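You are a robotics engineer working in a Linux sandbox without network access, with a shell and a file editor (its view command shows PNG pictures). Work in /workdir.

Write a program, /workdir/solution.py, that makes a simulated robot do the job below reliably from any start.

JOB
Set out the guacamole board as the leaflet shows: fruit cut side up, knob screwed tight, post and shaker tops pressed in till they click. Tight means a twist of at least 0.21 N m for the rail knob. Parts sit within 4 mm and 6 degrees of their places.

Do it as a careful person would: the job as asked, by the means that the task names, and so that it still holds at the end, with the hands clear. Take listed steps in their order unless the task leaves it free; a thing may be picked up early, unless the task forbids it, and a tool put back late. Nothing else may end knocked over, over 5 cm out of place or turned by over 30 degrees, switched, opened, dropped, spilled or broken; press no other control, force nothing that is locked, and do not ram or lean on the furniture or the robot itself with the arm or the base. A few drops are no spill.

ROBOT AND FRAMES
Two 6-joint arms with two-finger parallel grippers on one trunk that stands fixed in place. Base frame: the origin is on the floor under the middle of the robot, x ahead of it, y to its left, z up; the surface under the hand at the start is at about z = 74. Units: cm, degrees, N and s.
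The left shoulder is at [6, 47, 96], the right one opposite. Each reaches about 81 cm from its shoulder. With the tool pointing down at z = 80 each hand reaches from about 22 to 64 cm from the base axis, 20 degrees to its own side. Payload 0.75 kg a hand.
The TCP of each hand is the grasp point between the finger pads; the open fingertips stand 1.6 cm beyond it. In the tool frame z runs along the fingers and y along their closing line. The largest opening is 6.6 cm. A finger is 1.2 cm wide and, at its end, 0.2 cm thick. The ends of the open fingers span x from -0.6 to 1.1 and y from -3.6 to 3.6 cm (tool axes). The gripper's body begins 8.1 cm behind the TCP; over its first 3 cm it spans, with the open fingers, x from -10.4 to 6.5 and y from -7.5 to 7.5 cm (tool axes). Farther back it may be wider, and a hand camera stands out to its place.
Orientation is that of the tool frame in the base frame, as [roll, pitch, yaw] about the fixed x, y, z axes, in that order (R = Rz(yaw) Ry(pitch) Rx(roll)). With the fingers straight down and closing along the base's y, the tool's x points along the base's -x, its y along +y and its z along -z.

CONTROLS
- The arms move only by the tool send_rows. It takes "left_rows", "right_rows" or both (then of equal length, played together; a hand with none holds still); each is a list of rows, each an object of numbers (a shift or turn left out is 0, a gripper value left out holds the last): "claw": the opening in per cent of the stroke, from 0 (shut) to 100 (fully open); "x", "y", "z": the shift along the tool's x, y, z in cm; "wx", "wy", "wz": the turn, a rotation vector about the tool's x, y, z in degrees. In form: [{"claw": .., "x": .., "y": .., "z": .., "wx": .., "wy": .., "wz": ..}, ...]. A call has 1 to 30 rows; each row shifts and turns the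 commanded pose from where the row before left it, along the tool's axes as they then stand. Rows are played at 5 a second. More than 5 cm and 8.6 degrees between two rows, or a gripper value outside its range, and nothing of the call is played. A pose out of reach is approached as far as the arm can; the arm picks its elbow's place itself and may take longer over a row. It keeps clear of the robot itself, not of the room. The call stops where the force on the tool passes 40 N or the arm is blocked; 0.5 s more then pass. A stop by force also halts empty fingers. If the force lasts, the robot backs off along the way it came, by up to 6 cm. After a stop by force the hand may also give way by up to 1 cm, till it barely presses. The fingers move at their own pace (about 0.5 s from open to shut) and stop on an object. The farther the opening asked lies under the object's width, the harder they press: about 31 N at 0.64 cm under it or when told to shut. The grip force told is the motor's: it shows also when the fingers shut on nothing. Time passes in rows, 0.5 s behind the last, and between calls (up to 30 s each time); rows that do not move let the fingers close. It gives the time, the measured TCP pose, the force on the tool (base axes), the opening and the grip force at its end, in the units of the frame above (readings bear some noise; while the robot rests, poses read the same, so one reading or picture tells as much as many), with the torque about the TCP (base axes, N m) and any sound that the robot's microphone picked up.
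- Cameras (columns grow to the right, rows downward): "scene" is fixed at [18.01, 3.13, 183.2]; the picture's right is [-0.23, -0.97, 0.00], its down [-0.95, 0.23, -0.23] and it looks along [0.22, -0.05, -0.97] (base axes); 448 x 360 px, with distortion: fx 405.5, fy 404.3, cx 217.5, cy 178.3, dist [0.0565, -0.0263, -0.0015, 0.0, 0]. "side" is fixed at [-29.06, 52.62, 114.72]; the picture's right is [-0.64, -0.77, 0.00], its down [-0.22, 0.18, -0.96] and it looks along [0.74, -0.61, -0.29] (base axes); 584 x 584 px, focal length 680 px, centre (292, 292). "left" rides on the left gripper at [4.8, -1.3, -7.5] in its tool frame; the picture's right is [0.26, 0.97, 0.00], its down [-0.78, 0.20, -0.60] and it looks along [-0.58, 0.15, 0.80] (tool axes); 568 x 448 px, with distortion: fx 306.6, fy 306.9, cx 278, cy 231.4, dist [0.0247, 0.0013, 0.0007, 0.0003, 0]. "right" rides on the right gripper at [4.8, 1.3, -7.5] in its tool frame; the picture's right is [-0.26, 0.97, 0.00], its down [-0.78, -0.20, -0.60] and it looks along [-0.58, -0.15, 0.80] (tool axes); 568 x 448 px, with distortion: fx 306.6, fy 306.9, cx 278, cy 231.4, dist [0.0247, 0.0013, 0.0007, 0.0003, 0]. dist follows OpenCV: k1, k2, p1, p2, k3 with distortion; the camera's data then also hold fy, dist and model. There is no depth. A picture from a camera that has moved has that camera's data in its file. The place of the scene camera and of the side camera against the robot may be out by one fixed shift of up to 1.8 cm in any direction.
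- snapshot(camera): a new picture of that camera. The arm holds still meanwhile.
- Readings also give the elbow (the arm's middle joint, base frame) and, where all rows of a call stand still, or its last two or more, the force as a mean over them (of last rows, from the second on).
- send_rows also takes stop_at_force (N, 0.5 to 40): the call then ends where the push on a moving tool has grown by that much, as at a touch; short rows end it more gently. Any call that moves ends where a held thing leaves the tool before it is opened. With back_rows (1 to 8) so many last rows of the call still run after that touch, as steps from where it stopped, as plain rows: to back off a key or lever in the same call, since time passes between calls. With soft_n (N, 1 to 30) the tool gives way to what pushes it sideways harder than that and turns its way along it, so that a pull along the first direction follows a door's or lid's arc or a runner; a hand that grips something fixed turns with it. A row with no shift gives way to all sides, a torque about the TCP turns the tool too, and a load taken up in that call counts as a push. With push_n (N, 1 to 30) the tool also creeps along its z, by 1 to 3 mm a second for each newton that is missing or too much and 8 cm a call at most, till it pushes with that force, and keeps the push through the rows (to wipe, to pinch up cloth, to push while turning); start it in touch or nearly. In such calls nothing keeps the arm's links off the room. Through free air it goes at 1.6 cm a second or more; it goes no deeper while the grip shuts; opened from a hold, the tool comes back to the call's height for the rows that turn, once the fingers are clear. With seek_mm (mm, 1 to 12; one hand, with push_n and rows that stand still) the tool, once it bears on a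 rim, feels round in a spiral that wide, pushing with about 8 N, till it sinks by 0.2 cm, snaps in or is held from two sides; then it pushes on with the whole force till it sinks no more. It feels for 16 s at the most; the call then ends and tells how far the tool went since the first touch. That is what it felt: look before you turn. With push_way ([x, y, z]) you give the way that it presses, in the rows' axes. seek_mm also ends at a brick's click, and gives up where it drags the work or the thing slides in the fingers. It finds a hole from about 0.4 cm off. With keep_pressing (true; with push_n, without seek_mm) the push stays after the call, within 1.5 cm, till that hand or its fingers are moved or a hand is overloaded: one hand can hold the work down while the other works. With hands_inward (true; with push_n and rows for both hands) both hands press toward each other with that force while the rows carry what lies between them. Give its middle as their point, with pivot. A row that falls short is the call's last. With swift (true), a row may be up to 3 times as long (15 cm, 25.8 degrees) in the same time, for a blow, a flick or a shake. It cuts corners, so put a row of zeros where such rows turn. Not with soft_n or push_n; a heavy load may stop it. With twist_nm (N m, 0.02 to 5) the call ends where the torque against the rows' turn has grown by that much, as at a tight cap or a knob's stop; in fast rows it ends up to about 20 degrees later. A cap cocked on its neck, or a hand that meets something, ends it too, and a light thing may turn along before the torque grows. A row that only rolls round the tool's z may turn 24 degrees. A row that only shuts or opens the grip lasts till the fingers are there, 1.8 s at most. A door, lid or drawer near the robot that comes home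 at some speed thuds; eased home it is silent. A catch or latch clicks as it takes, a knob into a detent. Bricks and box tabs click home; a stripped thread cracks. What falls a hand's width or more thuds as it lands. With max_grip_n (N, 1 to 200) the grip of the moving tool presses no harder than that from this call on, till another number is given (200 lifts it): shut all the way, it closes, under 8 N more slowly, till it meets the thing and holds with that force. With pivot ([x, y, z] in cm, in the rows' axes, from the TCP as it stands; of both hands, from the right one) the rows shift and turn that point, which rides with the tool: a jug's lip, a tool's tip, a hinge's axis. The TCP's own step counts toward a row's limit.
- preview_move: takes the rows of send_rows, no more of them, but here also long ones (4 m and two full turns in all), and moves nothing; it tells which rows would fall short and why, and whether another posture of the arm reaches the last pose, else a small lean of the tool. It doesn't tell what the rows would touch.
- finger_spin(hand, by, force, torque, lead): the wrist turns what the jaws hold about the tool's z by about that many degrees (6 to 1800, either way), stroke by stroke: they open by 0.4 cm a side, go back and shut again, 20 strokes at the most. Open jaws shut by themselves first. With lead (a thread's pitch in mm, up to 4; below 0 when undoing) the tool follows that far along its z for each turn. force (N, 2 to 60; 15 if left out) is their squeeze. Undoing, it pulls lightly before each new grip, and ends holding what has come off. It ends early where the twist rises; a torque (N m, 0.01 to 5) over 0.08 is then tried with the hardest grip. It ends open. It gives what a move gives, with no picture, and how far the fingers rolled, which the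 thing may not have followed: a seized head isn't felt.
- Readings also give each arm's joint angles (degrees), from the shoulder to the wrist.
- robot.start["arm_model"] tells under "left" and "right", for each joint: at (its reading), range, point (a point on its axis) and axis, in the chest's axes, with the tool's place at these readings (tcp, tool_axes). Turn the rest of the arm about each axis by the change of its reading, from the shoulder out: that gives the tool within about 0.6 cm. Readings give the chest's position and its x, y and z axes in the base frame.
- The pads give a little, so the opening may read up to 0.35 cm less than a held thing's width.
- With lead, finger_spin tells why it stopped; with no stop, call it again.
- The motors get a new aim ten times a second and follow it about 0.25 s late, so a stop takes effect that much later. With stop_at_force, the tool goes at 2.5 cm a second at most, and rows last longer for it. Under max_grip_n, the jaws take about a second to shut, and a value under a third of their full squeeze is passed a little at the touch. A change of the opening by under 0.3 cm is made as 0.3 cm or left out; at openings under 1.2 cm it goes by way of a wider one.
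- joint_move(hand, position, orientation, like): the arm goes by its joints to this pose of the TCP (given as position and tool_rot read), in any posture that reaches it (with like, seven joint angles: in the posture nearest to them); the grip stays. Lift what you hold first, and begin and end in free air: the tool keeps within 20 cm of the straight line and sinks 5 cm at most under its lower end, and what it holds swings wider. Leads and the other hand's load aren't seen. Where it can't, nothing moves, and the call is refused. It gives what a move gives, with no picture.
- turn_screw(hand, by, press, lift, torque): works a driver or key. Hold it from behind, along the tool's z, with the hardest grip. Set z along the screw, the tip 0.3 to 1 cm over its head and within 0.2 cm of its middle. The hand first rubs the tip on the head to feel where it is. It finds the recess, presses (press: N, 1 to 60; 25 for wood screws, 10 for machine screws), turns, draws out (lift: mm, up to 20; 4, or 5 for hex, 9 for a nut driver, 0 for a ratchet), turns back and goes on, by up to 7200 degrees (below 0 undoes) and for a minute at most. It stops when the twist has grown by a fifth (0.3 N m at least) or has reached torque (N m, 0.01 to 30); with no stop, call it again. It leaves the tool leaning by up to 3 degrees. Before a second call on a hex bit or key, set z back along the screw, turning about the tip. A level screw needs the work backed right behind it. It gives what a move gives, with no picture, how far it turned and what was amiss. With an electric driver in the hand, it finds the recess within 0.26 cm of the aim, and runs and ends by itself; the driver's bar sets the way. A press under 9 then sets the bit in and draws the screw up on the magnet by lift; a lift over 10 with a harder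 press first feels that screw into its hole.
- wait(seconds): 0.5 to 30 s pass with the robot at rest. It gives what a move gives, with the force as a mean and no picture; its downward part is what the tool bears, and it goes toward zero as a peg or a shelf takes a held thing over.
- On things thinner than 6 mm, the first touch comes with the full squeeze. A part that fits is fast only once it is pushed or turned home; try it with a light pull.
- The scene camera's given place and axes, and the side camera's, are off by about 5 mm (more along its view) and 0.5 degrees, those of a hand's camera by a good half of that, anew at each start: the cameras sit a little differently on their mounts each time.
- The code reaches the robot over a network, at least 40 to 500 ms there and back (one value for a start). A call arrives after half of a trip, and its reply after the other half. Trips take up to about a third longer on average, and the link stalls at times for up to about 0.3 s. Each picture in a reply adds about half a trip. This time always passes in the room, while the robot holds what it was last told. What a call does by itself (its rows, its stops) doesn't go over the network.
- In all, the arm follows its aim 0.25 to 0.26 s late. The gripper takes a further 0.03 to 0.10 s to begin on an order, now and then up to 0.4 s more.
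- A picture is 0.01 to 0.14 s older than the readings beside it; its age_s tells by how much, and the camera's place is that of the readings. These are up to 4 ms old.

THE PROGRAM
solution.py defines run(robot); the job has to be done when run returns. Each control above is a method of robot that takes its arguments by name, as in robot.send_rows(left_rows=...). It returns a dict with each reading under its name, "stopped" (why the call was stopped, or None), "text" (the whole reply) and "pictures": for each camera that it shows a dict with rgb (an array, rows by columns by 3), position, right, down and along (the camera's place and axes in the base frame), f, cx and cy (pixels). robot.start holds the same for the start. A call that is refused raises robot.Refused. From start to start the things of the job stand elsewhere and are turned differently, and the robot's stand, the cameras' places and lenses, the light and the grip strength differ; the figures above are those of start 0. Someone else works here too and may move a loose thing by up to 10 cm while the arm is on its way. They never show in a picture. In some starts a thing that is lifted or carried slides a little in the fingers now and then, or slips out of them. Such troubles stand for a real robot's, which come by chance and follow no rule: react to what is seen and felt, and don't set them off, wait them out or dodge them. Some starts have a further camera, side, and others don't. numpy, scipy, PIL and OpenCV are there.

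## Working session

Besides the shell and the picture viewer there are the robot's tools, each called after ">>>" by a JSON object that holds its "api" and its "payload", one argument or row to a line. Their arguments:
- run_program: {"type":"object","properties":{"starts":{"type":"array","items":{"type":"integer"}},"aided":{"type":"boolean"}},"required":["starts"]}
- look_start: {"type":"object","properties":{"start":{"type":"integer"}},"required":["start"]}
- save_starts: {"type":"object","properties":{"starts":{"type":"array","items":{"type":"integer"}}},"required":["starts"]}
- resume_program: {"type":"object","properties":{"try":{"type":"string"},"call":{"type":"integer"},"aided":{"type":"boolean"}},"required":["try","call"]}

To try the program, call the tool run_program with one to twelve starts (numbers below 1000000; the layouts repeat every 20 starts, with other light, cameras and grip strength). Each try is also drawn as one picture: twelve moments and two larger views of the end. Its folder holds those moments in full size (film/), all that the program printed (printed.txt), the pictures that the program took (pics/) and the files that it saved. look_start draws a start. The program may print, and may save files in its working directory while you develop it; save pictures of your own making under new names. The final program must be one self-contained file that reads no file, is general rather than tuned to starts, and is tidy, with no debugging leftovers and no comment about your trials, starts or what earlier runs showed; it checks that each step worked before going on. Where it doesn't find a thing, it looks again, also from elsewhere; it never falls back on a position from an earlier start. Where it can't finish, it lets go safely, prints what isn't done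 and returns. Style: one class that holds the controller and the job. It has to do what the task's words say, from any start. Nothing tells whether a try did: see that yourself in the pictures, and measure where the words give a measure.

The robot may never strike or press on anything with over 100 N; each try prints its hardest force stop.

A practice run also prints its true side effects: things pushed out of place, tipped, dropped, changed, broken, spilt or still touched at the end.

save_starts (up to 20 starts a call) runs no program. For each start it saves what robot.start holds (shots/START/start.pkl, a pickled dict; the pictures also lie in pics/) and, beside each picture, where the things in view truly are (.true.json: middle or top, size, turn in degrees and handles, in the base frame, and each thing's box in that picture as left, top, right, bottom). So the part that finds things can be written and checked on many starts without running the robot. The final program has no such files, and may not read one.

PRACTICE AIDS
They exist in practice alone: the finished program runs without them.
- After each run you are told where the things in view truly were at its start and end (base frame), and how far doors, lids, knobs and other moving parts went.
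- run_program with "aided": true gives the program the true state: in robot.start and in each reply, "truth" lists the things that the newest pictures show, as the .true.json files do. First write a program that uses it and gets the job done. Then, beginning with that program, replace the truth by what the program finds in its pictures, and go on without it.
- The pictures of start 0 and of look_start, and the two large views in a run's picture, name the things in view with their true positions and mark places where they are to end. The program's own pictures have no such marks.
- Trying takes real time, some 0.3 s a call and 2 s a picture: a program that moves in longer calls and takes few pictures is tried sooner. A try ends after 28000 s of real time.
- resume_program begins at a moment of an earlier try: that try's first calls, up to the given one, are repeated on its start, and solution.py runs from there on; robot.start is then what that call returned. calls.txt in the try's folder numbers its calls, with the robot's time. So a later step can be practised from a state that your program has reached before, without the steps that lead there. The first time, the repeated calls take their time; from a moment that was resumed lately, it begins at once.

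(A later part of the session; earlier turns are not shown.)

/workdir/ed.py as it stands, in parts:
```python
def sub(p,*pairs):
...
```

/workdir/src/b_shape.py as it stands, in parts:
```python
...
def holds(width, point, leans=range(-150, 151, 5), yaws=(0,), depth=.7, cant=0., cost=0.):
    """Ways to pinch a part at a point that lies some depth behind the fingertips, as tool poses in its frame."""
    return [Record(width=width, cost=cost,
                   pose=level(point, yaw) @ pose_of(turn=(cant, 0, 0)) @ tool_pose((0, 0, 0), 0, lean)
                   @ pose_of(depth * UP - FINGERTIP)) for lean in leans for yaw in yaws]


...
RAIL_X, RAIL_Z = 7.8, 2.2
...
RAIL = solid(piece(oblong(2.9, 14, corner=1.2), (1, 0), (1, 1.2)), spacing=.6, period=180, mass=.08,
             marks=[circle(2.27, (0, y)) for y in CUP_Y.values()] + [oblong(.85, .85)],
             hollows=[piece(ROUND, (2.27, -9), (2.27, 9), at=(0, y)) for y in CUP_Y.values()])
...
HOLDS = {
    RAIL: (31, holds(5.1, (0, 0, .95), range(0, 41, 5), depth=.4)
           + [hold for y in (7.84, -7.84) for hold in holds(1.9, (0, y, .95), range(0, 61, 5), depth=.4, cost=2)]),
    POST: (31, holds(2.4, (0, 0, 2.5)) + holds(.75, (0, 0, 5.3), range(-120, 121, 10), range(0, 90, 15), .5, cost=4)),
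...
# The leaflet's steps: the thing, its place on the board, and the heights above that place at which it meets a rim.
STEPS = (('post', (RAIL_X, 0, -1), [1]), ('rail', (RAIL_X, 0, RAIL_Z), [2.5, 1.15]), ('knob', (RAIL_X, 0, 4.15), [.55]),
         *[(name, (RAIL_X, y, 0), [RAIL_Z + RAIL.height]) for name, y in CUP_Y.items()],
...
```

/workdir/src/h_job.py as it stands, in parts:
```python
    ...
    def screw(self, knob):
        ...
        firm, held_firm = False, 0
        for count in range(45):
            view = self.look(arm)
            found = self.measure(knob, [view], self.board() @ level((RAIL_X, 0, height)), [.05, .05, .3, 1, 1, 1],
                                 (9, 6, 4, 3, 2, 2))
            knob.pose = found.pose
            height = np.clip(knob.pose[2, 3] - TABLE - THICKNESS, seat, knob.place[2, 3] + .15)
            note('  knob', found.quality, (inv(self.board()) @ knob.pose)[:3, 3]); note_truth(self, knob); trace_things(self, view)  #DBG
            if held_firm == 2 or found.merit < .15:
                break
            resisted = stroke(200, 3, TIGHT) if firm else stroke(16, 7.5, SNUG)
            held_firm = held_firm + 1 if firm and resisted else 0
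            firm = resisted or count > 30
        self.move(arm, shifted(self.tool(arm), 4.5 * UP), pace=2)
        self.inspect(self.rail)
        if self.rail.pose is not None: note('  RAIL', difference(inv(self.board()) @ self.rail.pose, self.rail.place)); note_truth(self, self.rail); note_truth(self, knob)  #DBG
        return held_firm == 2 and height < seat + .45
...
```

```bash
cd /workdir && cat src/f_plan.py src/dev.py src/a_geo.py
```

```text
    # ------------------------------------------------------------ planning a carry

    def relief(self, *but):
        """A map of how high things reach, with one layer for each margin around them."""
        heights, patches = np.full((700, 500), TABLE, np.float32), []
        for shape, pose in self.bodies(*but):
            for rings in (carry(pose, p.rings) for p in shape.pieces):
                for low, high in zip(rings, rings[1:]):
                    cuts = np.linspace(low, high, 2 + int(norm(high[0] - low[0]) / 1.5))
                    patches += [(pair[:, 2].max(), shape, pair) for pair in map(np.vstack, zip(cuts, cuts[1:]))]
        for top, shape, points in sorted(patches, key=lambda patch: patch[0]):
            hull = cv2.convexHull(np.int32(np.round((points[:, :2] - MAP_CORNER) / CELL)))
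            cv2.fillConvexPoly(heights, hull, TABLE + TRAY_FLOOR if shape is TRAY else top)
            if shape is TRAY:
                cv2.polylines(heights, [hull], True, top, 3)
        discs = [cv2.getStructuringElement(cv2.MORPH_ELLIPSE, (2 * round(m / CELL) - 1,) * 2) for m in MARGINS]
        return np.dstack([cv2.dilate(heights, disc) for disc in discs])

    @staticmethod
    def intrusion(relief, poses, points):
        """How deep some points, carried by each of many poses, reach into each layer of the relief."""
        placed = np.float32(points @ poses[:, :3, :3].swapaxes(1, 2) + poses[:, None, :3, 3])
        return (sample(relief, (placed[..., :2] - np.float32(MAP_CORNER)) / CELL) - placed[..., 2:]).max(1)

    @staticmethod
    def opening(width):
        return min(STROKE, width + 1.4)

    def grasp_costs(self, arm, thing, pose, relief):
        """How awkward each hold of a part is, from each of the sides that look alike."""
        grasps, widths, costs = grasps_of(thing.shape)
        tools = pose @ grasps
        lifted = tools + 7 * np.outer((0, 0, 1, 0), (0, 0, 0, 1))
        leeway = np.minimum(self.leeway(arm, tools), self.leeway(arm, lifted) + 4)
        costs = costs + 1.5 * np.exp(-leeway.clip(0) / 7) + joints_of(arm.side, tools)[..., 3::2]**2 @ (8e-5, 3e-5)
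        costs += 3 * (1 + tools[..., 2, 2])
        for tool in thing.bad_grips:
            costs += 6 * np.exp(-np.square((tools - tool) / (.5, .5, .5, 3)).sum((-2, -1)))
        costs[(leeway < 1) | (abs(tools[..., 2, 1]) > .35) | (tools[..., 2, 2] > -.3)] = NEVER
        for width in set(widths.ravel()):
            some = (widths == width) & (costs < NEVER)
            if some.any():
                depths = self.intrusion(relief, tools[some], hand_points(self.opening(width)))
                costs[some] += np.clip(2 * depths, 0, 1) @ MARGIN_COSTS + NEVER * (depths[:, 0] > .8)
        return costs

    def stopovers(self, thing, relief):
        """Poses in which a thing may be set down for a new grip: on the board's flat parts, and where the rail lay."""
        spots = [carry(self.board(), (x, y, 0)) for x, y in FLAT_SPOTS if thing.shape.radius < 3]
        spots += [carry(self.rail_home, (0, y, 0)) for y in span(10, 5)]
        poses = []
        for spot in spots:
            spot[2] = self.ground(spot)
            options = stances(thing.shape)[::2 if thing.shape.period > 90 else 1]
            if tilt_of(thing.pose) > 45 and thing.shape.height > 1.5 * thing.shape.radius:
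                options += stances(thing.shape, True)[:18:2]
            options = np.array([shifted(pose, spot) for pose in options])
            poses += list(options[self.intrusion(relief, options, thing.shape.corners)[:, 2] < .2])
        return poses

    def plan(self, thing):
        """The first leg of the best way to bring a thing to its place, with as many new grips as that takes."""
        relief, poses, costs = self.relief(thing), [thing.pose, self.board() @ thing.place], []
        for more in ([], self.stopovers(thing, relief)):
            poses += more
            costs += [[self.grasp_costs(arm, thing, pose, relief) for arm in self.arms]
                      for pose in poses[len(costs):]]
            best = np.min(costs, -1)                     # pose, arm, hold
            best[1] *= 1.5
            legs = best[:, None] + best[None] + LEG_COST
            steps = legs.min((2, 3))
            onward = np.where(np.arange(len(poses)) == 1, 0, NEVER)
            for _ in range(4):
                onward = np.minimum(onward, (steps + onward).min(1))
            if onward[0] < 2 * LEG_COST:
                break
        note('plan', thing.name, onward[0], len(poses))  #DBG
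        if onward[0] >= NEVER:
            return None
        to = (steps[0] + onward)[1:].argmin() + 1
        side, hold = np.unravel_index(legs[0, to].argmin(), best.shape[1:])
        grasps, widths, _ = grasps_of(thing.shape)
        grasp, last = (grasps[hold, costs[k][side][hold].argmin()] for k in (0, to))
        return Record(arm=self.arms[side], grasp=grasp, width=widths[hold, 0], final=to == 1,
                      costs=(best[0, side, hold], best[to, side, hold]),  #DBG
                      target=inv(self.board()) @ poses[to] @ last @ inv(grasp))



# ======== development only
import pickle as _pk, time as _tm, traceback as _tb, os as _os
_LOG = Record(out=None, calls=0, time=0., moves=[], views=[], t0=_tm.time(), truth=None)
np.set_printoptions(suppress=True, precision=2, linewidth=220)


def note(*a):
    s = ' '.join(f'{x:.2f}' if isinstance(x, (float, np.floating)) else str(x) for x in a)
    print(f'[{_LOG.calls} {_LOG.time:.0f}s]', s, file=_LOG.out, flush=True)


def trace_move(arm, aim, run, err, weight, miss, last):
    _LOG.moves.append(dict(call=_LOG.calls, side=arm.side, aim=aim, run=run, err=err, weight=weight, miss=miss, last=last, heading=arm.heading.copy(), held=arm.held.name if arm.held else None))


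def _things(job):
    return [{k: (v.copy() if isinstance(v, np.ndarray) else v) for k, v in vars(t).items() if not isinstance(v, Record)} for t in job.things]


def trace_view(job, view, picture, arm):
    if _LOG.out is None: return
    p = {k: v for k, v in picture.items() if k != 'rgb'}
    p['png'] = cv2.imencode('.jpg', picture['rgb'], [cv2.IMWRITE_JPEG_QUALITY, 97, cv2.IMWRITE_JPEG_SAMPLING_FACTOR, cv2.IMWRITE_JPEG_SAMPLING_FACTOR_444])[1]
    view.entry = dict(call=_LOG.calls, side=arm.side if arm else 'scene', picture=p, pose=view.pose, board=job.board(), errors=job.errors.copy(),
                      width=job.width(arm) if arm else None, mount=arm.mount if arm else None, read=arm.read if arm else None, anchored=getattr(view, 'anchored', None),
                      things=_things(job), truth=_LOG.truth, held=arm.held.name if arm and arm.held else None)
    _LOG.views.append(view.entry)


def trace_things(job, view):
    if hasattr(view, 'entry'): view.entry['things'] = _things(job)


class _Proxy:
    def __init__(s, robot):
        s.r, s.start, s.Refused = robot, robot.start, robot.Refused

    def __getattr__(s, name):
        def f(**kw):
            r = getattr(s.r, name)(**kw)
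            _LOG.calls += 1
            _LOG.time = r.get('time', _LOG.time)
            _LOG.truth = r.get('truth', _LOG.truth)
            extra = {k: v for k, v in r.items() if not k.startswith(('left_', 'right_', 'chest', 'left joints', 'right joints')) and k not in ('text', 'truth', 'pictures', 'time', 'taken', 'stopped', 'stops so far')}
            if extra: note('   EXTRA', name, extra, *[(r[s + '_torque'], r[s + '_contact_force']) for s in ('left', 'right') if s + '_rows' in kw])
            return r
        return f


def run(robot):
    _LOG.out = open('out.txt', 'w')
    _LOG.truth = robot.start.get('truth')
    try:
        _main(_Proxy(robot))
    except Exception:
        note(_tb.format_exc()); print('CRASH', _tb.format_exc()[-300:])
    finally:
        note('real', _tm.time() - _LOG.t0, 'cpu', _tm.process_time(), 'MB', __import__('resource').getrusage(0).ru_maxrss // 1024)
        _pk.dump(dict(moves=_LOG.moves, views=_LOG.views), open('log.pkl', 'wb'))


def checkpoint(job, label):
    r = job.call('wait', seconds=.5)
    plain = lambda o: {k: v for k, v in vars(o).items() if isinstance(v, (np.ndarray, float, int, str, bool, type(None)))}
    _pk.dump(dict(job=plain(job), things=[plain(t) for t in job.things], arms=[plain(a) for a in job.arms], calls=_LOG.calls,
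                  held=[a.held and job.things.index(a.held) for a in job.arms]), open(_key(r), 'wb'))
    note('CHECKPOINT', label)


def _key(r):
    return '/workdir/states/%.1f_%.0f_%.0f.pkl' % (r['time'], r['left_position'][0], r['right_position'][0])


def restore(robot):
    job = Job.__new__(Job)
    if robot.start['time'] < 1:
        job.__init__(robot); return job
    now = robot.start; robot.start = _pk.load(open('/workdir/shots/0/start.pkl', 'rb')); job.__init__(robot); job.reading = now
    d = _pk.load(open(_key(now), 'rb')); _LOG.calls = d['calls']
    for o, v in zip([job] + job.things + job.arms, [d['job']] + d['things'] + d['arms']): vars(o).update(v)
    for a, h in zip(job.arms, d['held']): a.held = h and job.things[h]
    return job


def _main(robot):
    restore(robot).run()


def note_truth(job, thing):
    T = _LOG.truth or []
    b = [t for t in T if t['name'] == 'guacamole board']
    C = [t for t in T if thing.name in t['name'] and (thing.name != 'rail' or t['name'] == 'cup rail')]
    if b and C:
        B = level((*b[0]['centre'][:2], 76.35), np.clip(yaw_of(job.board()), b[0]['yaw'] + 89.5, b[0]['yaw'] + 90.5))
        t = min(C, key=lambda t: norm(np.array(t['centre']) - thing.pose[:3, 3]))
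        note('  TRUTH', t['name'], carry(inv(B), t['centre']), 'foot', t['foot_top_z'][0] - 76.35, 'yaw', t['yaw'] - b[0]['yaw'], 'tilt', t['tilt'], 'board', b[0]['centre'], b[0]['yaw'])
"""Sets out the guacamole board as its leaflet shows.

Every part has a small solid model whose outline is fitted to the pictures. The board's own
markings tell where the hands truly are, and the fingers' edges where their cameras sit.
Lengths are in cm, angles in degrees, poses are 4 x 4 matrices in the base frame.
"""
import re
from contextlib import suppress
from itertools import product
from types import SimpleNamespace

import cv2
import numpy as np
from numpy.linalg import inv, norm
from scipy.spatial.transform import Rotation

Record = type('Record', (SimpleNamespace,), {'__eq__': object.__eq__, '__hash__': object.__hash__})

UP = np.array([0., 0., 1.])
SHOULDER = {'left': np.array([6., 47., 96.]), 'right': np.array([6., -47., 96.])}
UPPER_ARM, FOREARM, HAND = 30.594, 30., 20.
STROKE = 6.6


# ---------------------------------------------------------------- poses and arm kinematics

def rot(vector):
    return cv2.Rodrigues(np.radians(np.asarray(vector, float)))[0]


def rotvec(matrix):
    return Rotation.from_matrix(matrix[:3, :3]).as_rotvec(degrees=True)


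def pose_of(position=(0, 0, 0), turn=(0, 0, 0)):
    """A pose from a position and a rotation (vector or matrix)."""
    pose = np.eye(4)
    pose[:3, :3] = turn[:3, :3] if np.ndim(turn) == 2 else rot(turn)
    pose[:3, 3] = position
    return pose


def level(position, yaw=0.):
    return pose_of(position, (0, 0, yaw))


def yaw_of(pose):
    return np.degrees(np.arctan2(pose[1, 0] - pose[0, 1], pose[0, 0] + pose[1, 1]))


def tilt_of(pose):
    return np.degrees(np.arccos(np.clip(pose[2, 2], -1, 1)))


def levelled(pose):
    """The pose set upright if it nearly is."""
    return level(pose[:3, 3] + (pose[:3, 2] - UP) * 2, yaw_of(pose)) if tilt_of(pose) < 12 else pose


def wrap(angle, period=360.):
    return (angle + period / 2) % period - period / 2


def unit(vectors):
    return vectors / (norm(vectors, axis=-1, keepdims=True) + 1e-12)


def carry(pose, points):
    return np.asarray(points, float) @ pose[:3, :3].T + pose[:3, 3]


def shifted(pose, shift):
    return pose_of(pose[:3, 3] + shift, pose)


def twist(change, centre=np.zeros(3)):
    """The motion that turns by change[3:] about centre and shifts by change[:3]."""
    turn = rot(change[3:])
    return pose_of(centre - turn @ centre + change[:3], turn)


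def difference(goal, pose):
    return np.r_[goal[:3, 3] - pose[:3, 3], rotvec(goal[:3, :3] @ pose[:3, :3].T)]


def tool_pose(position, yaw=0., lean=0., roll=0.):
    """The tool pointing down and leaning forward along yaw, then rolled about its own z."""
    return pose_of(position, rot((0, 0, yaw)) @ rot((0, 180 - lean, 0)) @ rot((0, 0, roll)))


def bearing(side, position):
    away = position[:2] - SHOULDER[side][:2]
    return np.degrees(np.arctan2(away[1], away[0]))


def joints_of(side, poses):
    """Waist, shoulder, elbow bend, forearm roll, wrist bend and hand roll for one or many tool poses."""
    x, y, z = np.moveaxis(poses[..., :3, 3] - HAND * poses[..., :3, 2] - SHOULDER[side], -1, 0)
    waist = np.arctan2(y, x)
    bend = np.arccos(np.clip((x**2 + y**2 + z**2 - UPPER_ARM**2 - FOREARM**2) / (2 * UPPER_ARM * FOREARM), -1, 1))
    rise = np.arctan2(z, np.hypot(x, y)) + np.arctan2(FOREARM * np.sin(bend), UPPER_ARM + FOREARM * np.cos(bend))
    forearm = Rotation.from_euler('ZY', np.c_[waist.ravel(), (bend - rise + np.pi / 2).ravel()]).inv().as_matrix()
    hand = np.moveaxis(forearm.reshape(waist.shape + (3, 3)) @ poses[..., :3, :3], (-2, -1), (0, 1))
    return np.degrees(np.stack([waist, -rise, bend, np.arctan2(hand[1, 2], hand[0, 2]),
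                                np.arccos(np.clip(hand[2, 2], -1, 1)), np.arctan2(hand[2, 1], -hand[2, 0])], -1))


def chain(side, joints):
    """The tool pose, and each joint's axis and place."""
    pose, axes, places = pose_of(SHOULDER[side]), [], []
    for angle, axis, length in zip(joints, (2, 1, 1, 0, 1, 0), (0, UPPER_ARM, FOREARM, 0, HAND, 0)):
        axes.append(pose[:3, axis])
        places.append(pose[:3, 3])
        turn = rot(np.eye(3)[axis] * angle)
        pose = pose @ pose_of(turn[:, 0] * length, turn)
    return pose @ pose_of(turn=(0, 90, 0)), np.array(axes), np.array(places)


def joint_torques(side, joints, force):
    """What a force at the TCP asks of each joint (N m)."""
    pose, axes, places = chain(side, joints)
    return (np.cross(pose[:3, 3] - places, force) * axes).sum(1) / 100


def weight_torques(side, joints, load):
    """What the arm's weight and a load (kg) ask of each joint (N m)."""
    pose, axes, places = chain(side, joints)
    lumps = ((2, places[1:3].mean(0), .8), (3, places[2:4].mean(0), .75),
             (6, carry(pose, (-1, 0, -11)), .9), (6, pose[:3, 3], load))
    torques = np.zeros(6)
    for count, place, mass in lumps:
        lever = place - places[:count]
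        torques[:count] += .098 * mass * (lever[:, 0] * axes[:count, 1] - lever[:, 1] * axes[:count, 0])
    return torques
```

```bash
cd /workdir && cat src/c_vis.py; cat lg.py; cat ed.py; cat mv.py
```

```text
# ---------------------------------------------------------------- pictures

COLOUR_MIX = np.float32([[1 / 3, 1 / 3, 1 / 3], [1.2, -1.2, 0], [.4, .4, -.8]]).T


def make_view(picture, camera):
    """A picture without distortion, as lightness and two hues, with its field of edge directions."""
    lens = np.array([[picture['f'], 0, picture['cx']], [0, picture.get('fy', picture['f']), picture['cy']], [0, 0, 1.]])
    rows, columns = picture['rgb'].shape[:2]
    maps = cv2.initUndistortRectifyMap(lens, np.array(picture.get('dist', np.zeros(5)), float), None, lens,
                                       (columns, rows), cv2.CV_32FC1)
    rgb = cv2.remap(cv2.GaussianBlur(np.float32(picture['rgb']), (0, 0), .8), *maps, cv2.INTER_CUBIC,
                    borderMode=cv2.BORDER_REPLICATE)
    rgb = np.maximum(rgb, 0) + 12
    colour = np.log(rgb) @ COLOUR_MIX
    colour[..., 0] -= np.percentile(colour[::8, ::8, 0], 65 if camera in SHOULDER else 50)
    across, down = cv2.Sobel(colour, -1, 1, 0, scale=1 / 8), cv2.Sobel(colour, -1, 0, 1, scale=1 / 8)
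    xx, yy, xy = (across**2).sum(2), (down**2).sum(2), (across * down).sum(2)
    left, _, right = np.linalg.svd(np.array([picture['right'], picture['down'], picture['along']]).T)
    pose = pose_of(picture['position'], left @ right)
    free = (np.minimum(*maps) > 3) & (maps[0] < columns - 4) & (maps[1] < rows - 4)
    return Record(lens=lens, pose=pose, told=pose, rgb=rgb, colour=colour, free=np.uint8(free), near=camera in SHOULDER,
                  field=np.dstack([xx - yy, 2 * xy]) / (xx + yy + .035**2)[..., None])


def likeness(colours, paint):
    """How well colours agree with a paint (0 to 1); hues that are stronger than a strong one count less."""
    if paint is None:
        return np.ones(colours.shape[:-1], np.float32)
    off = (colours - np.float32(paint)) / np.float32((.45, .16, .16))
    stronger = (off * paint > 0) & (np.abs(paint) > (9, .28, .28))
    return np.exp(-.5 * (np.where(stronger, .3 * off, off)**2).sum(-1))


def rays(view, points):
    return (points - view.pose[:3, 3]) @ view.pose[:3, :3] @ view.lens.T


def pixels(view, points):
    ray = rays(view, points)
    return ray[..., :2] / np.maximum(ray[..., 2:], .05)


def sample(image, at, method=cv2.INTER_LINEAR):
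    """An image's values at a list or a table of pixels; zero outside the image."""
    if not at.size:
        return np.zeros(at.shape[:-1] + image.shape[2:], image.dtype)
    table = np.float32(np.clip(at, -9, 9999)).reshape(len(at), -1, 2)
    return cv2.remap(image, table, None, method).reshape(at.shape[:-1] + image.shape[2:])


def trace(view, points, ways):
    """Pixels of edge points, and the edges' normals in the picture."""
    at = pixels(view, points)
    return at, unit(pixels(view, points + .01 * ways) - at) @ np.array([[0, 1], [-1, 0]])


def doubled(normals):
    return np.float32(np.c_[normals[:, 0]**2 - normals[:, 1]**2, 2 * normals.prod(1)])


def blot(mask, view, points, margin=3):
    """Takes the convex hull of points out of a mask."""
    if rays(view, points)[:, 2].max() > 1:
        hull = cv2.convexHull(np.int32(np.round(np.clip(pixels(view, points), -20000, 20000))))
        cv2.fillConvexPoly(mask, hull, 0)
        cv2.polylines(mask, [hull], True, 0, 2 * margin)


def swept(view, image, points, shifts):
    """An image's values at points for each of many shifts: shift, point, channel."""
    ray = np.float32(rays(view, points)).T
    step = np.float32(shifts @ view.pose[:3, :3] @ view.lens.T).T[..., None]
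    depth = np.maximum(ray[2] + step[2], 1)
    return cv2.remap(image, (ray[0] + step[0]) / depth, (ray[1] + step[1]) / depth, cv2.INTER_NEAREST)


def sweep(view, field, points, ways, shifts):
    """How well edges match the picture's, on average over their points, for each of many shifts."""
    if not len(points):
        return np.zeros(len(shifts))
    wanted = doubled(trace(view, points, ways)[1]).ravel() / len(points)
    return swept(view, field, points, shifts).reshape(len(shifts), -1) @ wanted


def grid(*axes):
    return np.stack(np.meshgrid(*axes, indexing='ij'), -1).reshape(-1, len(axes))


def span(half, step):
    count = int(round(half / step))
    return np.arange(-count, count + 1) * step


def nearest_edges(view, at, normals, window):
    """The offset of the likeliest edge along each normal, and how distinct that edge is (0 to 1)."""
    steps = np.arange(-window - 1, window + 1.01, .5)
    across = at[:, None] + steps[:, None] * normals[:, None]
    colours = sample(view.rgb, across, cv2.INTER_CUBIC)
    colours = colours / (colours.mean(1, keepdims=True) + 1) @ COLOUR_MIX
    slope = norm(colours[:, 2:] - colours[:, :-2], axis=2)
    aligned = (unit(sample(view.field, across[:, 2:-2])) * doubled(normals)[:, None]).sum(2)
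    aligned = np.clip((aligned - .35) / .4, 0, 1)
    steps, before, here, after = steps[2:-2], slope[:, :-2], slope[:, 1:-1], slope[:, 2:]
    merit = (here >= before) * (here > after) * aligned * here / (here + .08) * np.exp(-.8 * (steps / window)**2)
    best = np.arange(len(at)), merit.argmax(1)
    before, here, after, found = before[best], here[best], after[best], merit[best] > 0
    offsets = steps[best[1]] + .25 * (before - after) / np.minimum(before - 2 * here + after, -1e-9)
    return np.where(found, offsets, 0), found * aligned[best] * here**2 / (here**2 + .03**2)


def fit(edges_of, pose, sights, slack, centre, windows=(6, 4, 3, 2, 2)):
    """Moves a pose till its edges lie on those in the pictures.

    sights are (view, mask) pairs, and slack is the expected error of the pose as a twist about centre.
    """
    change, prior = np.zeros(6), np.diag(1 / np.square(slack))
    for window in windows:
        now, parts, total = twist(change, centre) @ pose, [], 0
        for view, mask in sights:
            points, ways = edges_of(now, view.pose[:3, 3])
            at, normals = trace(view, points, ways)
            seen = sample(mask, at, cv2.INTER_NEAREST) > 0
            total += len(seen)
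            points, at, normals = points[seen], at[seen], normals[seen]
            pull = np.c_[normals, -(normals * at).sum(1)] @ view.lens @ view.pose[:3, :3].T / rays(view, points)[:, 2:]
            parts.append(np.c_[pull, np.radians(np.cross(points - centre - change[:3], pull)),
                               np.transpose(nearest_edges(view, at, normals, window))])
        table = np.vstack(parts)
        slopes, offsets, distinct, step = table[:, :6], table[:, 6], table[:, 7], np.zeros(6)
        for scale in (.8, .6, .45, .45, .45):
            weighted = slopes.T * distinct / (1 + ((offsets - slopes @ step) / (scale * window + .4))**2)**2
            step = np.linalg.solve(weighted @ slopes + prior, weighted @ offsets - prior @ change)
        change += step
    support = (distinct * np.exp(-((offsets - slopes @ step) / 1.6)**4)).sum()
    return Record(pose=twist(change, centre) @ pose, change=change, firmness=weighted @ slopes, support=support,
                  quality=support / (len(table) + 2), seen=len(table) * len(sights) / (total + 1))


#!/usr/bin/env python3
# lg.py runglob step regex [maxlines] : log lines of a step
import sys,glob,re
for d in sorted(glob.glob('/workdir/runs/'+sys.argv[1]),key=lambda d:(d.split('_')[0],int(re.findall(r'start(\d+)',d)[0]))):
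    on=sys.argv[2]=='.'; out=[]
    for l in open(d+'/out.txt'):
        if 'CHECKPOINT' in l: on=re.search(sys.argv[2],l.split('CHECKPOINT')[1]) is not None
        if on and re.search(sys.argv[3],l):
            l=re.sub(r' \d+s\]',']',l.strip(),count=1); l=re.sub(r'(?<![\d])0\.(?=\d)','.',re.sub(' +',' ',l)).replace('[ ','[')
            l=re.sub(r"; the commanded pose is now the measured one|the (left|right) tool went since the |EXTRA send_rows |array|it sank and bears again, or is |stopped in | \((left|right) hand\)| board \[.*",'',l)
            out.append(l[:170])
    if out: print('==',d.split('/')[-1]); print('\n'.join(out[:int(sys.argv[4]) if len(sys.argv)>4 else 99]))
def sub(p,*pairs):
    p='/workdir/src/'+p; s=open(p).read()
    for a,b in zip(pairs[::2],pairs[1::2]):
        if isinstance(a,tuple):
            i=s.index(a[0]); j=s.index(a[1],i+1) if a[1] else len(s); s=s[:i]+b+s[j:]
        else:
            assert s.count(a)==1,(p,a,s.count(a)); s=s.replace(a,b)
    open(p,'w').write(s)
# ./py mv.py runglob : things that truly moved while not the current step's thing
from dv import *
import re
for d in sorted(glob.glob('runs/'+sys.argv[1]),key=lambda d:int(d.split('start')[1])):
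    steps=[(int(m[1]),m[2]) for l in open(d+'/out.txt') if (m:=re.match(r'\[(\d+) .*CHECKPOINT (.*)',l))]; last={}; out=[]
    for e in load(d[5:])['views']:
        for t in e['truth'] or []:
            if 'halved' in t['name']: continue
            p=last.get(t['name']); last[t['name']]=(np.array(t['centre']),e['call'],t['tilt'])
            if p is None or norm(p[0]-t['centre'])<(.25 if 'board' in t['name'] else .45): continue
            cur=[s for k,(c,s) in enumerate(steps) if c<=e['call'] and (k+1==len(steps) or steps[k+1][0]>p[1])]
            if any(t['name'].endswith(s.replace('screw','knob')) for s in cur): continue
            out.append(f"{t['name']} {p[1]}-{e['call']} ({','.join(cur[-2:])}) {t['centre']-p[0]} tilt {t['tilt']}")
    if out: print('==',d[5:]); print('\n'.join(out[:12]))
```

View /workdir/runs/018_start12/film.png

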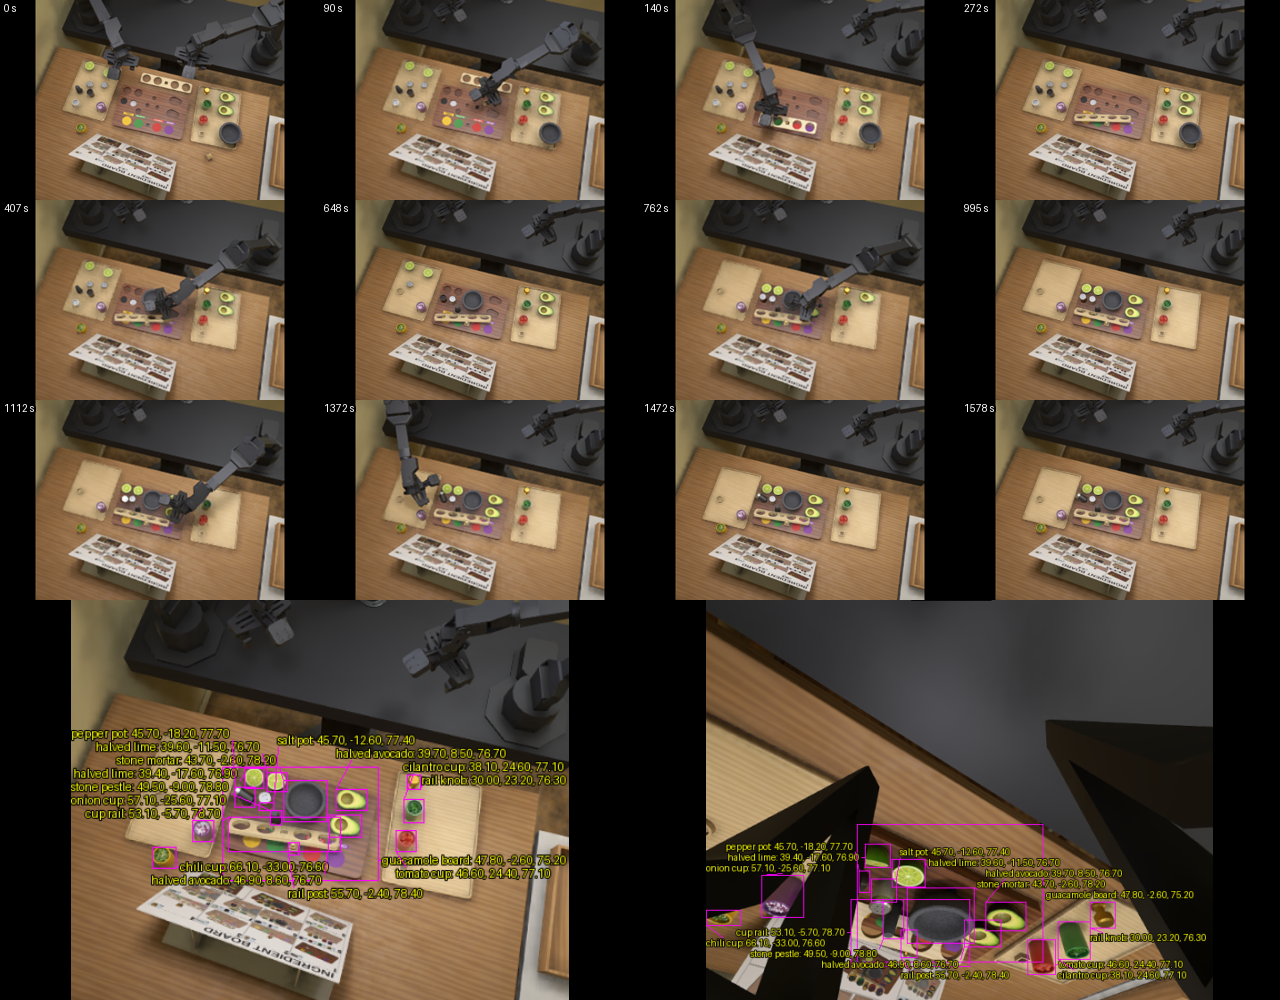

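```bash
cd /workdir && ./lg.py '018*' rail 'LEG|entered|down|seen \[|SET|TRUTH|TROUBLE|WAIT|DONE|EXTRA|STOPPED|pressed' 24 | cut -c1-150 | head -150
```

```text
== 018_start0
[78] TRUTH cup rail [-19.18 -.85 -1.75] foot -2.35 yaw 2.00 tilt 0
[78] LEG rail right True lean 25.00 [.97 1.09]
[89] entered [-.14 -.1 2.04 -.57 .32 -.34]
[92] entered [-.08 -.07 .58 -.77 .57 -.45]
[93] down [-.07 -.06 .05 -1.12 .87 -.4 ]
[94] seen [-.08 -.04 .05 -1.01 1.05 -.36]
[94] TRUTH cup rail [7.71 -.04 2.85] foot 1.95 yaw 179.00 tilt 2
[97] SET rail True True [-.05 -0. -.01 0. -0. -.47]
[97] TRUTH cup rail [7.71 -.04 2.85] foot 2.25 yaw 179.00 tilt 0
[97] DONE rail True
== 018_start1
[62] TRUTH cup rail [-18.32 .44 -1.75] foot -2.35 yaw -4.00 tilt 0
[62] LEG rail right True lean 20.00 [.86 .8 ]
[81] entered [-.25 -.21 1.74 -1.08 .77 -.16]
[89] entered [-.02 .01 .77 -1.14 .29 -.1 ]
[90] down [.01 0. .05 -1.23 .19 .11]
[91] seen [.04 -.03 .04 -1.28 -2.02 .21]
[91] TRUTH cup rail [7.82 -.01 2.85] foot 1.95 yaw 181.00 tilt 1
[94] SET rail True True [-0. .04 -0. -0. -0. .16]
[94] TRUTH cup rail [7.82 -.01 2.85] foot 2.25 yaw 181.00 tilt 0
[94] DONE rail True
== 018_start2
[74] TRUTH cup rail [-19.12 -.6 -1.75] foot -2.35 yaw -10.00 tilt 0
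[74] LEG rail right True lean 30.00 [3.08 4.44]
[88] entered [-.19 -.02 1.87 -.31 1.14 .13]
[92] entered [-.1 -.05 .67 -.5 1.84 .11]
[93] down [-.12 -.03 .22 -.41 1.75 .12]
[94] seen [-.06 -.03 .32 .62 .37 0. ]
[94] TRUTH cup rail [7.8 -.1 3.15] foot 2.35 yaw .00 tilt 1
[97] SET rail True True [-.01 0. -.04 0. 0. -.08]
[97] TRUTH cup rail [7.8 -.1 2.85] foot 2.25 yaw .00 tilt 0
[97] DONE rail True
== 018_start4
[73] TRUTH cup rail [-18.37 7.95 -1.75] foot -2.35 yaw -1.00 tilt 0
[73] LEG rail right True lean 20.00 [.95 .96]
[84] entered [-.23 -.23 1.56 -.4 .54 -.23]
[87] entered [.03 -.02 .55 -.04 -1.89 -.02]
[88] down [.01 -.03 .05 -.13 -1.69 .04]
[89] seen [-.06 -.04 .02 -.17 .67 -.08]
[89] TRUTH cup rail [7.82 -.06 2.85] foot 2.15 yaw 180.00 tilt 1
[92] SET rail True True [.01 0. -.01 -0. -0. .2 ]
[92] TRUTH cup rail [7.82 -.06 2.85] foot 2.25 yaw 180.00 tilt 0
[92] DONE rail True
== 018_start5
[76] TRUTH cup rail [-19.09 -4.71 -1.75] foot -2.35 yaw 3.00 tilt 0
[76] LEG rail right True lean 20.00 [.81 .98]
[88] entered [-.29 -.11 1.71 -.18 1.22 -.11]
[96] entered [-.1 -.04 .81 -.21 1.85 -.54]
[97] {'first touch': [-.15, .09, .0], 'row 2': 'held from two sides'} ([.17, .06, .0], [-1.5, -.3, 3.9])
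[98] down [-.23 -.01 .11 -2.11 2.02 -.85]
[99] seen [.07 -.02 .18 -1.54 -4.67 -.62]
[99] TRUTH cup rail [7.72 .01 2.95] foot 1.85 yaw 180.00 tilt 3
[102] SET rail True True [-.01 .01 -.03 0. -0. -.62]
[102] TRUTH cup rail [7.82 .01 2.85] foot 2.25 yaw 180.00 tilt 0
[102] DONE rail True
== 018_start6
[77] TRUTH cup rail [-18.31 3.52 -1.75] foot -2.35 yaw -1.00 tilt 0
[77] LEG rail right True lean 30.00 [2.94 4.24]
[92] entered [-.13 .01 1.75 -.44 .09 .13]
[100] entered [-.11 -.07 .31 -1.23 .17 .3 ]
[101] down [-.08 -.05 -.01 -1.23 .09 .45]
[102] seen [.11 -.08 .01 -1.38 -2.64 .21]
[102] TRUTH cup rail [7.8 -.02 2.85] foot 1.95 yaw .00 tilt 1
[105] SET rail True True [.01 -.11 -.1 -0. 0. .15]
[105] TRUTH cup rail [7.8 -.02 2.85] foot 2.25 yaw .00 tilt 0
[105] DONE rail True
== 018_start8
[72] TRUTH cup rail [-18.15 1.49 -1.75] foot -2.35 yaw -1.00 tilt 0
[72] LEG rail right True lean 25.00 [.96 1.03]
[82] entered [-.09 -.11 1.74 -.22 -.13 -.57]
[89] entered [-.08 -.05 .53 -.07 .86 -1.13]
[90] down [-.1 -.06 .04 -.26 1.05 -1.12]
[91] seen [.07 -.03 .02 -.32 -1.76 -1.13]
[91] TRUTH cup rail [7.81 -.04 2.85] foot 2.15 yaw -1.00 tilt 1
[94] SET rail True True [.02 .05 -.03 0. -0. -.89]
[94] TRUTH cup rail [7.81 -.04 2.85] foot 2.25 yaw -1.00 tilt 0
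[94] DONE rail True
== 018_start10
[71] TRUTH cup rail [-19.09 -1.17 -1.75] foot -2.35 yaw -3.00 tilt 0
[71] LEG rail right True lean 15.00 [.49 .62]
[83] entered [-.09 .05 1.72 .18 .59 -.25]
[90] entered [-.06 -.04 .44 .44 1.75 -.22]
[91] down [-.06 -.04 .03 .34 1.75 -.14]
[92] seen [.03 -.03 .07 .55 -1.19 -.06]
[92] TRUTH cup rail [7.72 -.1 2.85] foot 2.05 yaw .00 tilt 1
[95] SET rail True True [-.02 -.03 -.05 0. -0. -.2 ]
[95] TRUTH cup rail [7.72 -.1 2.85] foot 2.25 yaw .00 tilt 0
[95] DONE rail True
== 018_start12
[70] TRUTH cup rail [-17.76 4.25 -1.75] foot -2.35 yaw -1.00 tilt 0
[70] LEG rail right True lean 20.00 [2.68 3.73]
[84] entered [-0. -.07 1.9 -.19 .37 .29]
[92] entered [0. .05 .97 .09 1.37 .96]
[93] {'first touch': [.07, -.11, -.73], 'heard': 'pop', 'row 2': 'held from two sides'} ([.01, .03, -.07], [-3.1, -2.3, .6])
[94] down [-.08 -.04 -.65 2.19 3.05 1.98]
[95] seen [.1 -.02 .14 7.89 -2.19 1.08]
[95] TRUTH cup rail [7.8 -.08 3.05] foot .35 yaw 2.00 tilt 8
[102] entered [-.29 -.15 1.1 -.62 -.07 .41]
[107] entered [-.07 -.06 .72 .7 -1.17 .34]
[108] down [.01 -.11 -.05 .79 -1.27 .2 ]
[109] seen [-.21 -.1 1.1 9.15 -10.72 1.77]
[109] TRUTH cup rail [7.5 -.27 3.95] foot .55 yaw 3.00 tilt 14
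[125] entered [-.99 -.84 1.42 2.35 -4.52 .29]
[140] entered [-3.02 -2.17 .61 3.36 -5.4 -.61]
[141] down [-3.05 -2.23 .35 3.16 -5.19 -.7 ]
[142] seen [-2.97 -2.39 .92 8.65 -10.11 -1.88]
[142] TRUTH cup rail [4.94 -2.23 4.55] foot -.15 yaw 2.00 tilt 18
[159] entered [-2.46 -1.72 2. 2.54 -5.43 .08]
[175] {'row 14': 'the held thing left the tool'} ([.01, -.04, .01], [-3.2, -2.0, .9])
[175] STOPPED row 14: the held thing left the tool
[176] TROUBLE the rail slipped out of the fingers
[185] TRUTH cup rail [5.73 -2.65 2.55] foot -.05 yaw 12.00 tilt 47
[185] LEG rail right True lean 35.00 [2.25 1.98]
== 018_start14
[79] TRUTH cup rail [-17.78 -2.75 -1.75] foot -2.35 yaw 5.00 tilt 0
[79] LEG rail right True lean 30.00 [1.06 1.59]
[91] entered [-.11 -.03 1.95 .22 .13 -.62]
[97] entered [-.07 -.03 .71 .58 .53 -.81]
[98] down [-.06 -.07 .11 .4 .43 -.51]
[99] seen [-.08 -.04 .12 .37 .34 -.47]
[99] TRUTH cup rail [7.7 -.03 2.95] foot 2.25 yaw -1.00 tilt 1
[102] SET rail True True [-.03 -.03 -.03 -0. 0. .96]
[102] TRUTH cup rail [7.7 -.03 2.85] foot 2.25 yaw 1.00 tilt 0
[102] DONE rail True
```

```bash
cd /workdir && cat cal/p1.py; cat dv.py; cat build.py; cat sv.py
```

```text
from dv import *
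import time,os
lib._LOG.out=open(os.devnull,'w')
R={}
for k in range(20):
    j=planjob(k); t0=time.time()
    if k==3: j.things[-1].pose=level((63.1,29.4,75.2),-12)@pose_of(turn=(0,90,0))@pose_of((0,0,-2.85))
    if k==19: j.things[-1].pose=level((69.3,18.6,76.2),15)@pose_of(turn=(0,73,0))@level((0,0,-2.85),45)
    for i,th in enumerate(j.steps):
        s=''; n=th.name
        for _ in range(5):
            leg=j.plan(th)
            if leg is None: s+='NONE'; break
            s+=f'{leg.arm.side[0].upper()}{lean_yaw(leg.grasp)[0]}'+(f'({leg.costs[0]:.0f},{leg.costs[1]:.0f})' if max(leg.costs)>3.5 else '')+('*' if n=='rail' and leg.width<3 else ''); th.pose=j.board()@leg.target
            if leg.final: break
        th.pose=j.board()@th.place; th.done=True; R.setdefault((i,n),[]).append(s)
        if n=='knob':
            a,g,sw=j.stroke_for(th); R.setdefault((i,'screw'),[]).append(f'{a.side[0]}{lean_yaw(g)[0]}/{sw}')
for n,v in R.items(): print(n[1],' '.join(v))
import sys,pickle,glob; sys.path.insert(0,'/workdir')
from lib import *
import lib
from PIL import Image
def tile(ims,cols,out='tmp/a.png'):
    H=max(i.shape[0] for i in ims);W=max(i.shape[1] for i in ims); rows=(len(ims)+cols-1)//cols
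    o=np.zeros((rows*H,cols*W,3),'u1')
    for k,i in enumerate(ims): o[k//cols*H:k//cols*H+i.shape[0],k%cols*W:k%cols*W+i.shape[1]]=i
    Image.fromarray(o).save(out)
def base(v,sc=1,gamma=.7): return cv2.resize((255*(np.clip(v.rgb-12,0,255)/255.)**gamma).astype('u1'),None,fx=sc,fy=sc,interpolation=cv2.INTER_CUBIC if sc>=1 else cv2.INTER_AREA)
def dots(im,uv,sc=1,col=(0,255,255)):
    for p in uv:
        x,y=np.round((np.clip(p,-99,9999)+0.5)*sc-0.5).astype(int)
        if 0<=x<im.shape[1] and 0<=y<im.shape[0]: im[y:y+(2 if sc>2 else 1),x:x+(2 if sc>2 else 1)]=col
    return im
def label(im,t,flip=True):
    im=np.ascontiguousarray(im[::-1,::-1] if flip else im); cv2.putText(im,str(t),(3,13),0,.45,(255,255,0)); return im
def load(run): return pickle.load(open(glob.glob(f'runs/{run}')[0]+'/log.pkl','rb'))
def view_of(e):
    v=make_view({**e['picture'],'rgb':cv2.imdecode(e['picture']['png'],1)},e['side'])
    if e['mount'] is not None:
        v.pose=e['mount']
        for f in finger_cuts(e['width']):
            for c in range(len(f)-1): blot(v.free,v,f[c:c+2].reshape(-1,3),4)
    v.pose=e['pose']; v.e=e; v.side=e['side']; v.anchored=e['anchored']; return v
def survey(k):
    L=load(f'{"006" if k<4 else "011" if k<12 else "012"}_start{k}'); E=L['views']
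    if len(E)>15: E=E[:7]+E[13:20]+E[-1:]
    return E
def truth_of(k):
    T={}
    import json
    for f in sorted(glob.glob(f'/workdir/shots/{k}/pics/*.true.json')):
        d=json.load(open(f)); d=d['things'] if isinstance(d,dict) else d
        for t in d: T[(t['name'],tuple(t['centre']))]=t
    return list(T.values())
def crop(v,c,half,size=200):
    """virtual upright camera looking at c"""
    eye=v.pose[:3,3]; z=unit(c-eye); x=unit(np.cross(z,UP)); y=np.cross(z,x); f=size/2*norm(c-eye)/half
    K=np.array([[f,0,size/2],[0,f,size/2],[0,0,1]]); R=np.c_[x,y,z]
    H=v.lens@v.pose[:3,:3].T@R@inv(K)
    im=cv2.warpPerspective(base(v),H,(size,size),flags=cv2.WARP_INVERSE_MAP|cv2.INTER_CUBIC)
    return im,Record(lens=K,pose=pose_of(eye,R))
def visible(v,c,r):
    P=c+r*np.r_[np.eye(3),-np.eye(3)]
    return (sample(v.free,pixels(v,P),0)>0).all()
def truth_list(E):
    T={(t['name'],tuple(np.round(np.array(t['centre'])/2))):t for e in E[:14] for t in (e['truth'] or [])}
    T=list(T.values()); b=[t for t in T if t['name']=='guacamole board'][0]
    return T,b
_cache={}
def layout(k):
    """views moved into the true frame (via the board), truth list"""
    if k not in _cache:
        E=survey(k); T,b=truth_list(E); V=[view_of(e) for e in E]; last=E[13]['board']
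        B=level((*b['centre'][:2],76.35),np.clip(yaw_of(last),b['yaw']+89.7,b['yaw']+90.3))
        j=object.__new__(Job)
        for v in V:
            if v.anchored==False:
                a=Record(side=v.side,held=None,share=slice(3,22) if v.side=='left' else slice(22,41)); v.pose=B@inv(last)@j.modelled(a,v.e['read'],E[13]['errors'])@v.e['mount']
            else: v.pose=B@inv(v.e['board'])@v.pose
        _cache.clear(); _cache[k]=V,T,B
    return _cache[k]

def offline(V,B):
    j=object.__new__(Job); j.things=[Record(name=n,shape=s,paint=p,pose=None,done=False,bad_sightings=[]) for n,s,p in THINGS]; j.wood={}; j.arms=[]
    j.errors=np.r_[B[:2,3],yaw_of(B)]
    return j

def planjob(k):
    P,B,err=pickle.load(open(f'cal/lay{k}.pkl','rb'))
    j=Job(Record(start=pickle.load(open('shots/0/start.pkl','rb')))); j.errors=err.copy(); j.errors[:3]=*B[:2,3],yaw_of(B)
    for t,p in zip(j.things,P):
        t.pose=p if p is None or tilt_of(p)>10 else level(p[:3,3],yaw_of(p))
    j.rail_home=P[3]
    return j
def lean_yaw(T): return round(float(np.degrees(np.arcsin(-T[2,0])))), round(float(np.degrees(np.arctan2(-T[0,1],T[1,1]))))
#!/usr/bin/env python3
import sys,glob
src=''.join(open(f).read() for f in sorted(glob.glob('/workdir/src/?_*.py')))
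dev=src+open('/workdir/src/dev.py').read()
open('/workdir/lib.py','w').write(dev)
if 'final' in sys.argv:
    out=''.join(l for l in src.splitlines(True) if not l.rstrip().endswith('#DBG'))
else:
    out=dev+''.join('\n\n'+open(f).read() for f in sys.argv[1:] if f!='lib')
compile(out,'solution.py','exec')
if 'lib' not in sys.argv: open('/workdir/solution.py','w').write(out)
import dis,builtins,re
def _names(c):
    for i in dis.get_instructions(c):
        if i.opname in('LOAD_GLOBAL',): yield i.argval
    for k in c.co_consts:
        if hasattr(k,'co_code'): yield from _names(k)
G={'__name__':'x'}; c=compile(out,'solution.py','exec'); exec(c,G)
bad={n for n in _names(c) if n not in G and not hasattr(builtins,n)}
assigned={a for l in out.splitlines() if ' = ' in l for a in re.findall(r'self\.(\w+)',l.rsplit(' = ',1)[0])}
bad|={a for a in re.findall(r'self\.(\w+)',out) if a not in assigned and not hasattr(G['Job'],a)}
if bad: print('UNDEFINED',bad); sys.exit(1)
# ./py sv.py cols scale run:call[r][z] ...   (views with believed models overlaid; z = zoom centre)
from dv import *
cols=int(sys.argv[1]); sc0=float(sys.argv[2]); ims=[]
for c in sys.argv[3:]:
    if ':' in c: run,c=c.split(':'); L=load(run.replace('.','_start'))
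    raw='r' in c; zoom='z' in c; c=int(c.rstrip('rz')); sc=sc0*(2 if zoom else 1)
    e=min(L['views'],key=lambda e:abs(e['call']-c)); v=view_of(e); im=base(v,sc,.55)
    if not raw:
        j=offline(None,e['board'])
        for t,d in zip(j.things,e['things']): t.pose=d['pose']
        for t in j.known():
            if t.shape in (TRAY,LEAFLET): continue
            p,_=outline(t.shape,t.pose,v.pose[:3,3]); p=p[j.unhidden(t,p,v.pose[:3,3])]; uv=pixels(v,p); dots(im,uv[sample(v.free,uv,0)>0],sc)
        uv=pixels(v,outline(BOARD,e['board'],v.pose[:3,3])[0]); dots(im,uv[sample(j.mask_for(v),uv,0)>0],sc,(255,0,255))
    if zoom: H,W=im.shape[:2]; im=im[H//10:H//10+H//2,W//4:W//4+W//2]
    ims.append(label(im,f"{run}:{e['call']} {e['side']} {e['held']}",v.pose[2,1]>0))
tile(ims,cols)
```

```bash
cd /workdir && cat > tmp/e1.py <<'EOF'
from ed import sub
sub('b_shape.py', """    RAIL: (31, holds(5.1, (0, 0, .95), range(0, 41, 5), depth=.4)
""", """    RAIL: (31, holds(5.1, (0, 0, .95), range(0, 41, 5), depth=.4) + holds(5.8, (0, 0, .95), range(0, 46, 5), (90,), .4)
""", "(RAIL_X, 0, 4.15), [.55])", "(RAIL_X, 0, 4.15), [.4])")
sub('h_job.py', "found.merit < .15", "found.quality < .2")
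EOF
./py tmp/e1.py; ./build.py lib; time ./py cal/p1.py
```

```text
post L25R25 L35 L15R40(5,8) L75R50 L15R25 L15R20 L25R40(5,8) L50(6,9) L20R20 L20R25 L20R15 L20R20 L15R35 L20R25 L25R30 L25R25 L20R20 L5R15 L20R25 NONE
rail R25 R20 R30(3,4)* R30 R25 R20 R30(3,4)* R30(3,4)* R20 R25 R15 R20 R45(2,4) R25 R30 R25 R20 R10 R25 R35
knob R35 L30 R50 L45 R45 R35 L55 L50 R30 R30 R30 R40 L40 R35 R30 R35 R40 R25 R35 R45
screw r35/100 r35/120 r50/70 r40/100 r40/110 r30/100 r50/70 r45/60 r35/110 r35/100 r30/120 r35/100 r40/80 r35/100 r45/90 r40/110 r30/100 r25/120 r40/110 r45/80
onion cup R40 R35 R5L35 R45 R40 R40 R5L30 R20L30 R35 R40 R30 R40 R0L15 R40 R45(2,4) R40 R40 R30 R40 R50(2,4)
tomato cup L45 L20 L45 L35 L35 L45 L45 L40 L40 L35 L45 L45(2,4) L30 L45 L5R50(2,4) L40 L40 L35 L45 L5R50(2,10)
cilantro cup R40 L45 L0R35 L0R20 R50 R50 L0R35 L0R30 R40 R45 R40 R40 L0R25 R35 R55 R50 R45 R35 L5R15 L5R30
chili cup R10 R10 R35 R15 R10 R15 R30 R20 R10 R5 R20 R15 R15 R10 R15 R15 R10 R5 R10 R25
mortar L24 L24 L29 L24 L24 L24 L24 L24 L24 L24 L24 L24 L24 L24 L24 L24 L24 L24 L24 L43
pestle R0 R0 R15 R5 R0 R0 R15 R15 R0 R0 R0 R0 R10 R0 R10 R5 R0 R0 R0 R15
salt pot R0 R0 R5 R0 R0 R0 R10 R10 R0 R0 R0 R0 R5 R0 R0 R0 R0 R0 R0 R5
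pepper pot R0 R0 R5 R0 R0 R0 R5 R5 R0 R0 R0 R0 R0 R0 R5 R0 R0 R0 R0 R0
shaker top R0 R0 R5 R0 R0 R0 R5 R5 R0 R0 R0 R-5 R0 R0 R0 R0 R0 R-5 R0 R0
shaker top R0 R0 R5 R0 R0 R0 R0 R0 R0 R-5 R0 R0 R0 R0 R0 R0 R0 R-5 R-5 R0
lime R5 R10 R10 R5 R5 R5 R15 R5 R5 R5 R5 R5 R15 R5 R10 R5 R5 R5 R5 R10
lime R-5 R-5 R-5 R-5 R-5 R-5 R-5 R-5 R-5 R-5 R-5 R-5 R-5 R-5 R-5 R-5 R-5 R-5 R-5 R-5
avocado L15 L0 L20 L0 L10 L20 L-20 L10 L15 L5 L15 L20 L0 L15 L25(1,4) L-20 L10 L5 L20 L-35(2,5)
avocado L5 L20 L5 L5(0,5) L5 L5 L5 L0(0,4) L-15(0,4) L5 L-15 L5 L-5 L5 L10 L5 L10 L0 L10 L15
real	0m39.204s
user	0m39.434s
sys	0m0.463s
```

```bash
cd /workdir && for s in post knob mortar pestle pot top lime avocado; do echo "== $s"; ./lg.py '018*' $s 'entered|EXTRA.*first touch' | grep -v '^==' | awk '/entered/{printf " %s", $5} /first touch/{printf "F"}'; echo; done
```

```text
== post
 .35 1.33F .25 .48 .61 .39 .55 .52 .61 .9F
== knob
 .07 .28F .01 -.05 0. -.16 .06 -.02 .04
== mortar
 1.19F 1.04F .29 .98F .96F 1.02F 1.01F
== pestle
 .73F 1.05F .03 .73F
== pot
 .48 .81F 1.49F 2.96F 2.81F 2.69F 2.82F 2.46F 2.5F 2.36F .46 .51 .48 .62 .28 .3 1.24F 2.17F .47 1.17F .34 .32 .5 2.06F .2
== top
 .39F .13 .12 .15 .23 .24
== lime
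 .08 .05 .07 -.25 -.08 -.04
== avocado
 -.02 .09 -.11 -.08 1.07 .92 .85 .55 .06 .02 -.2 .33 .23 -.07 -0. .1 .2
```

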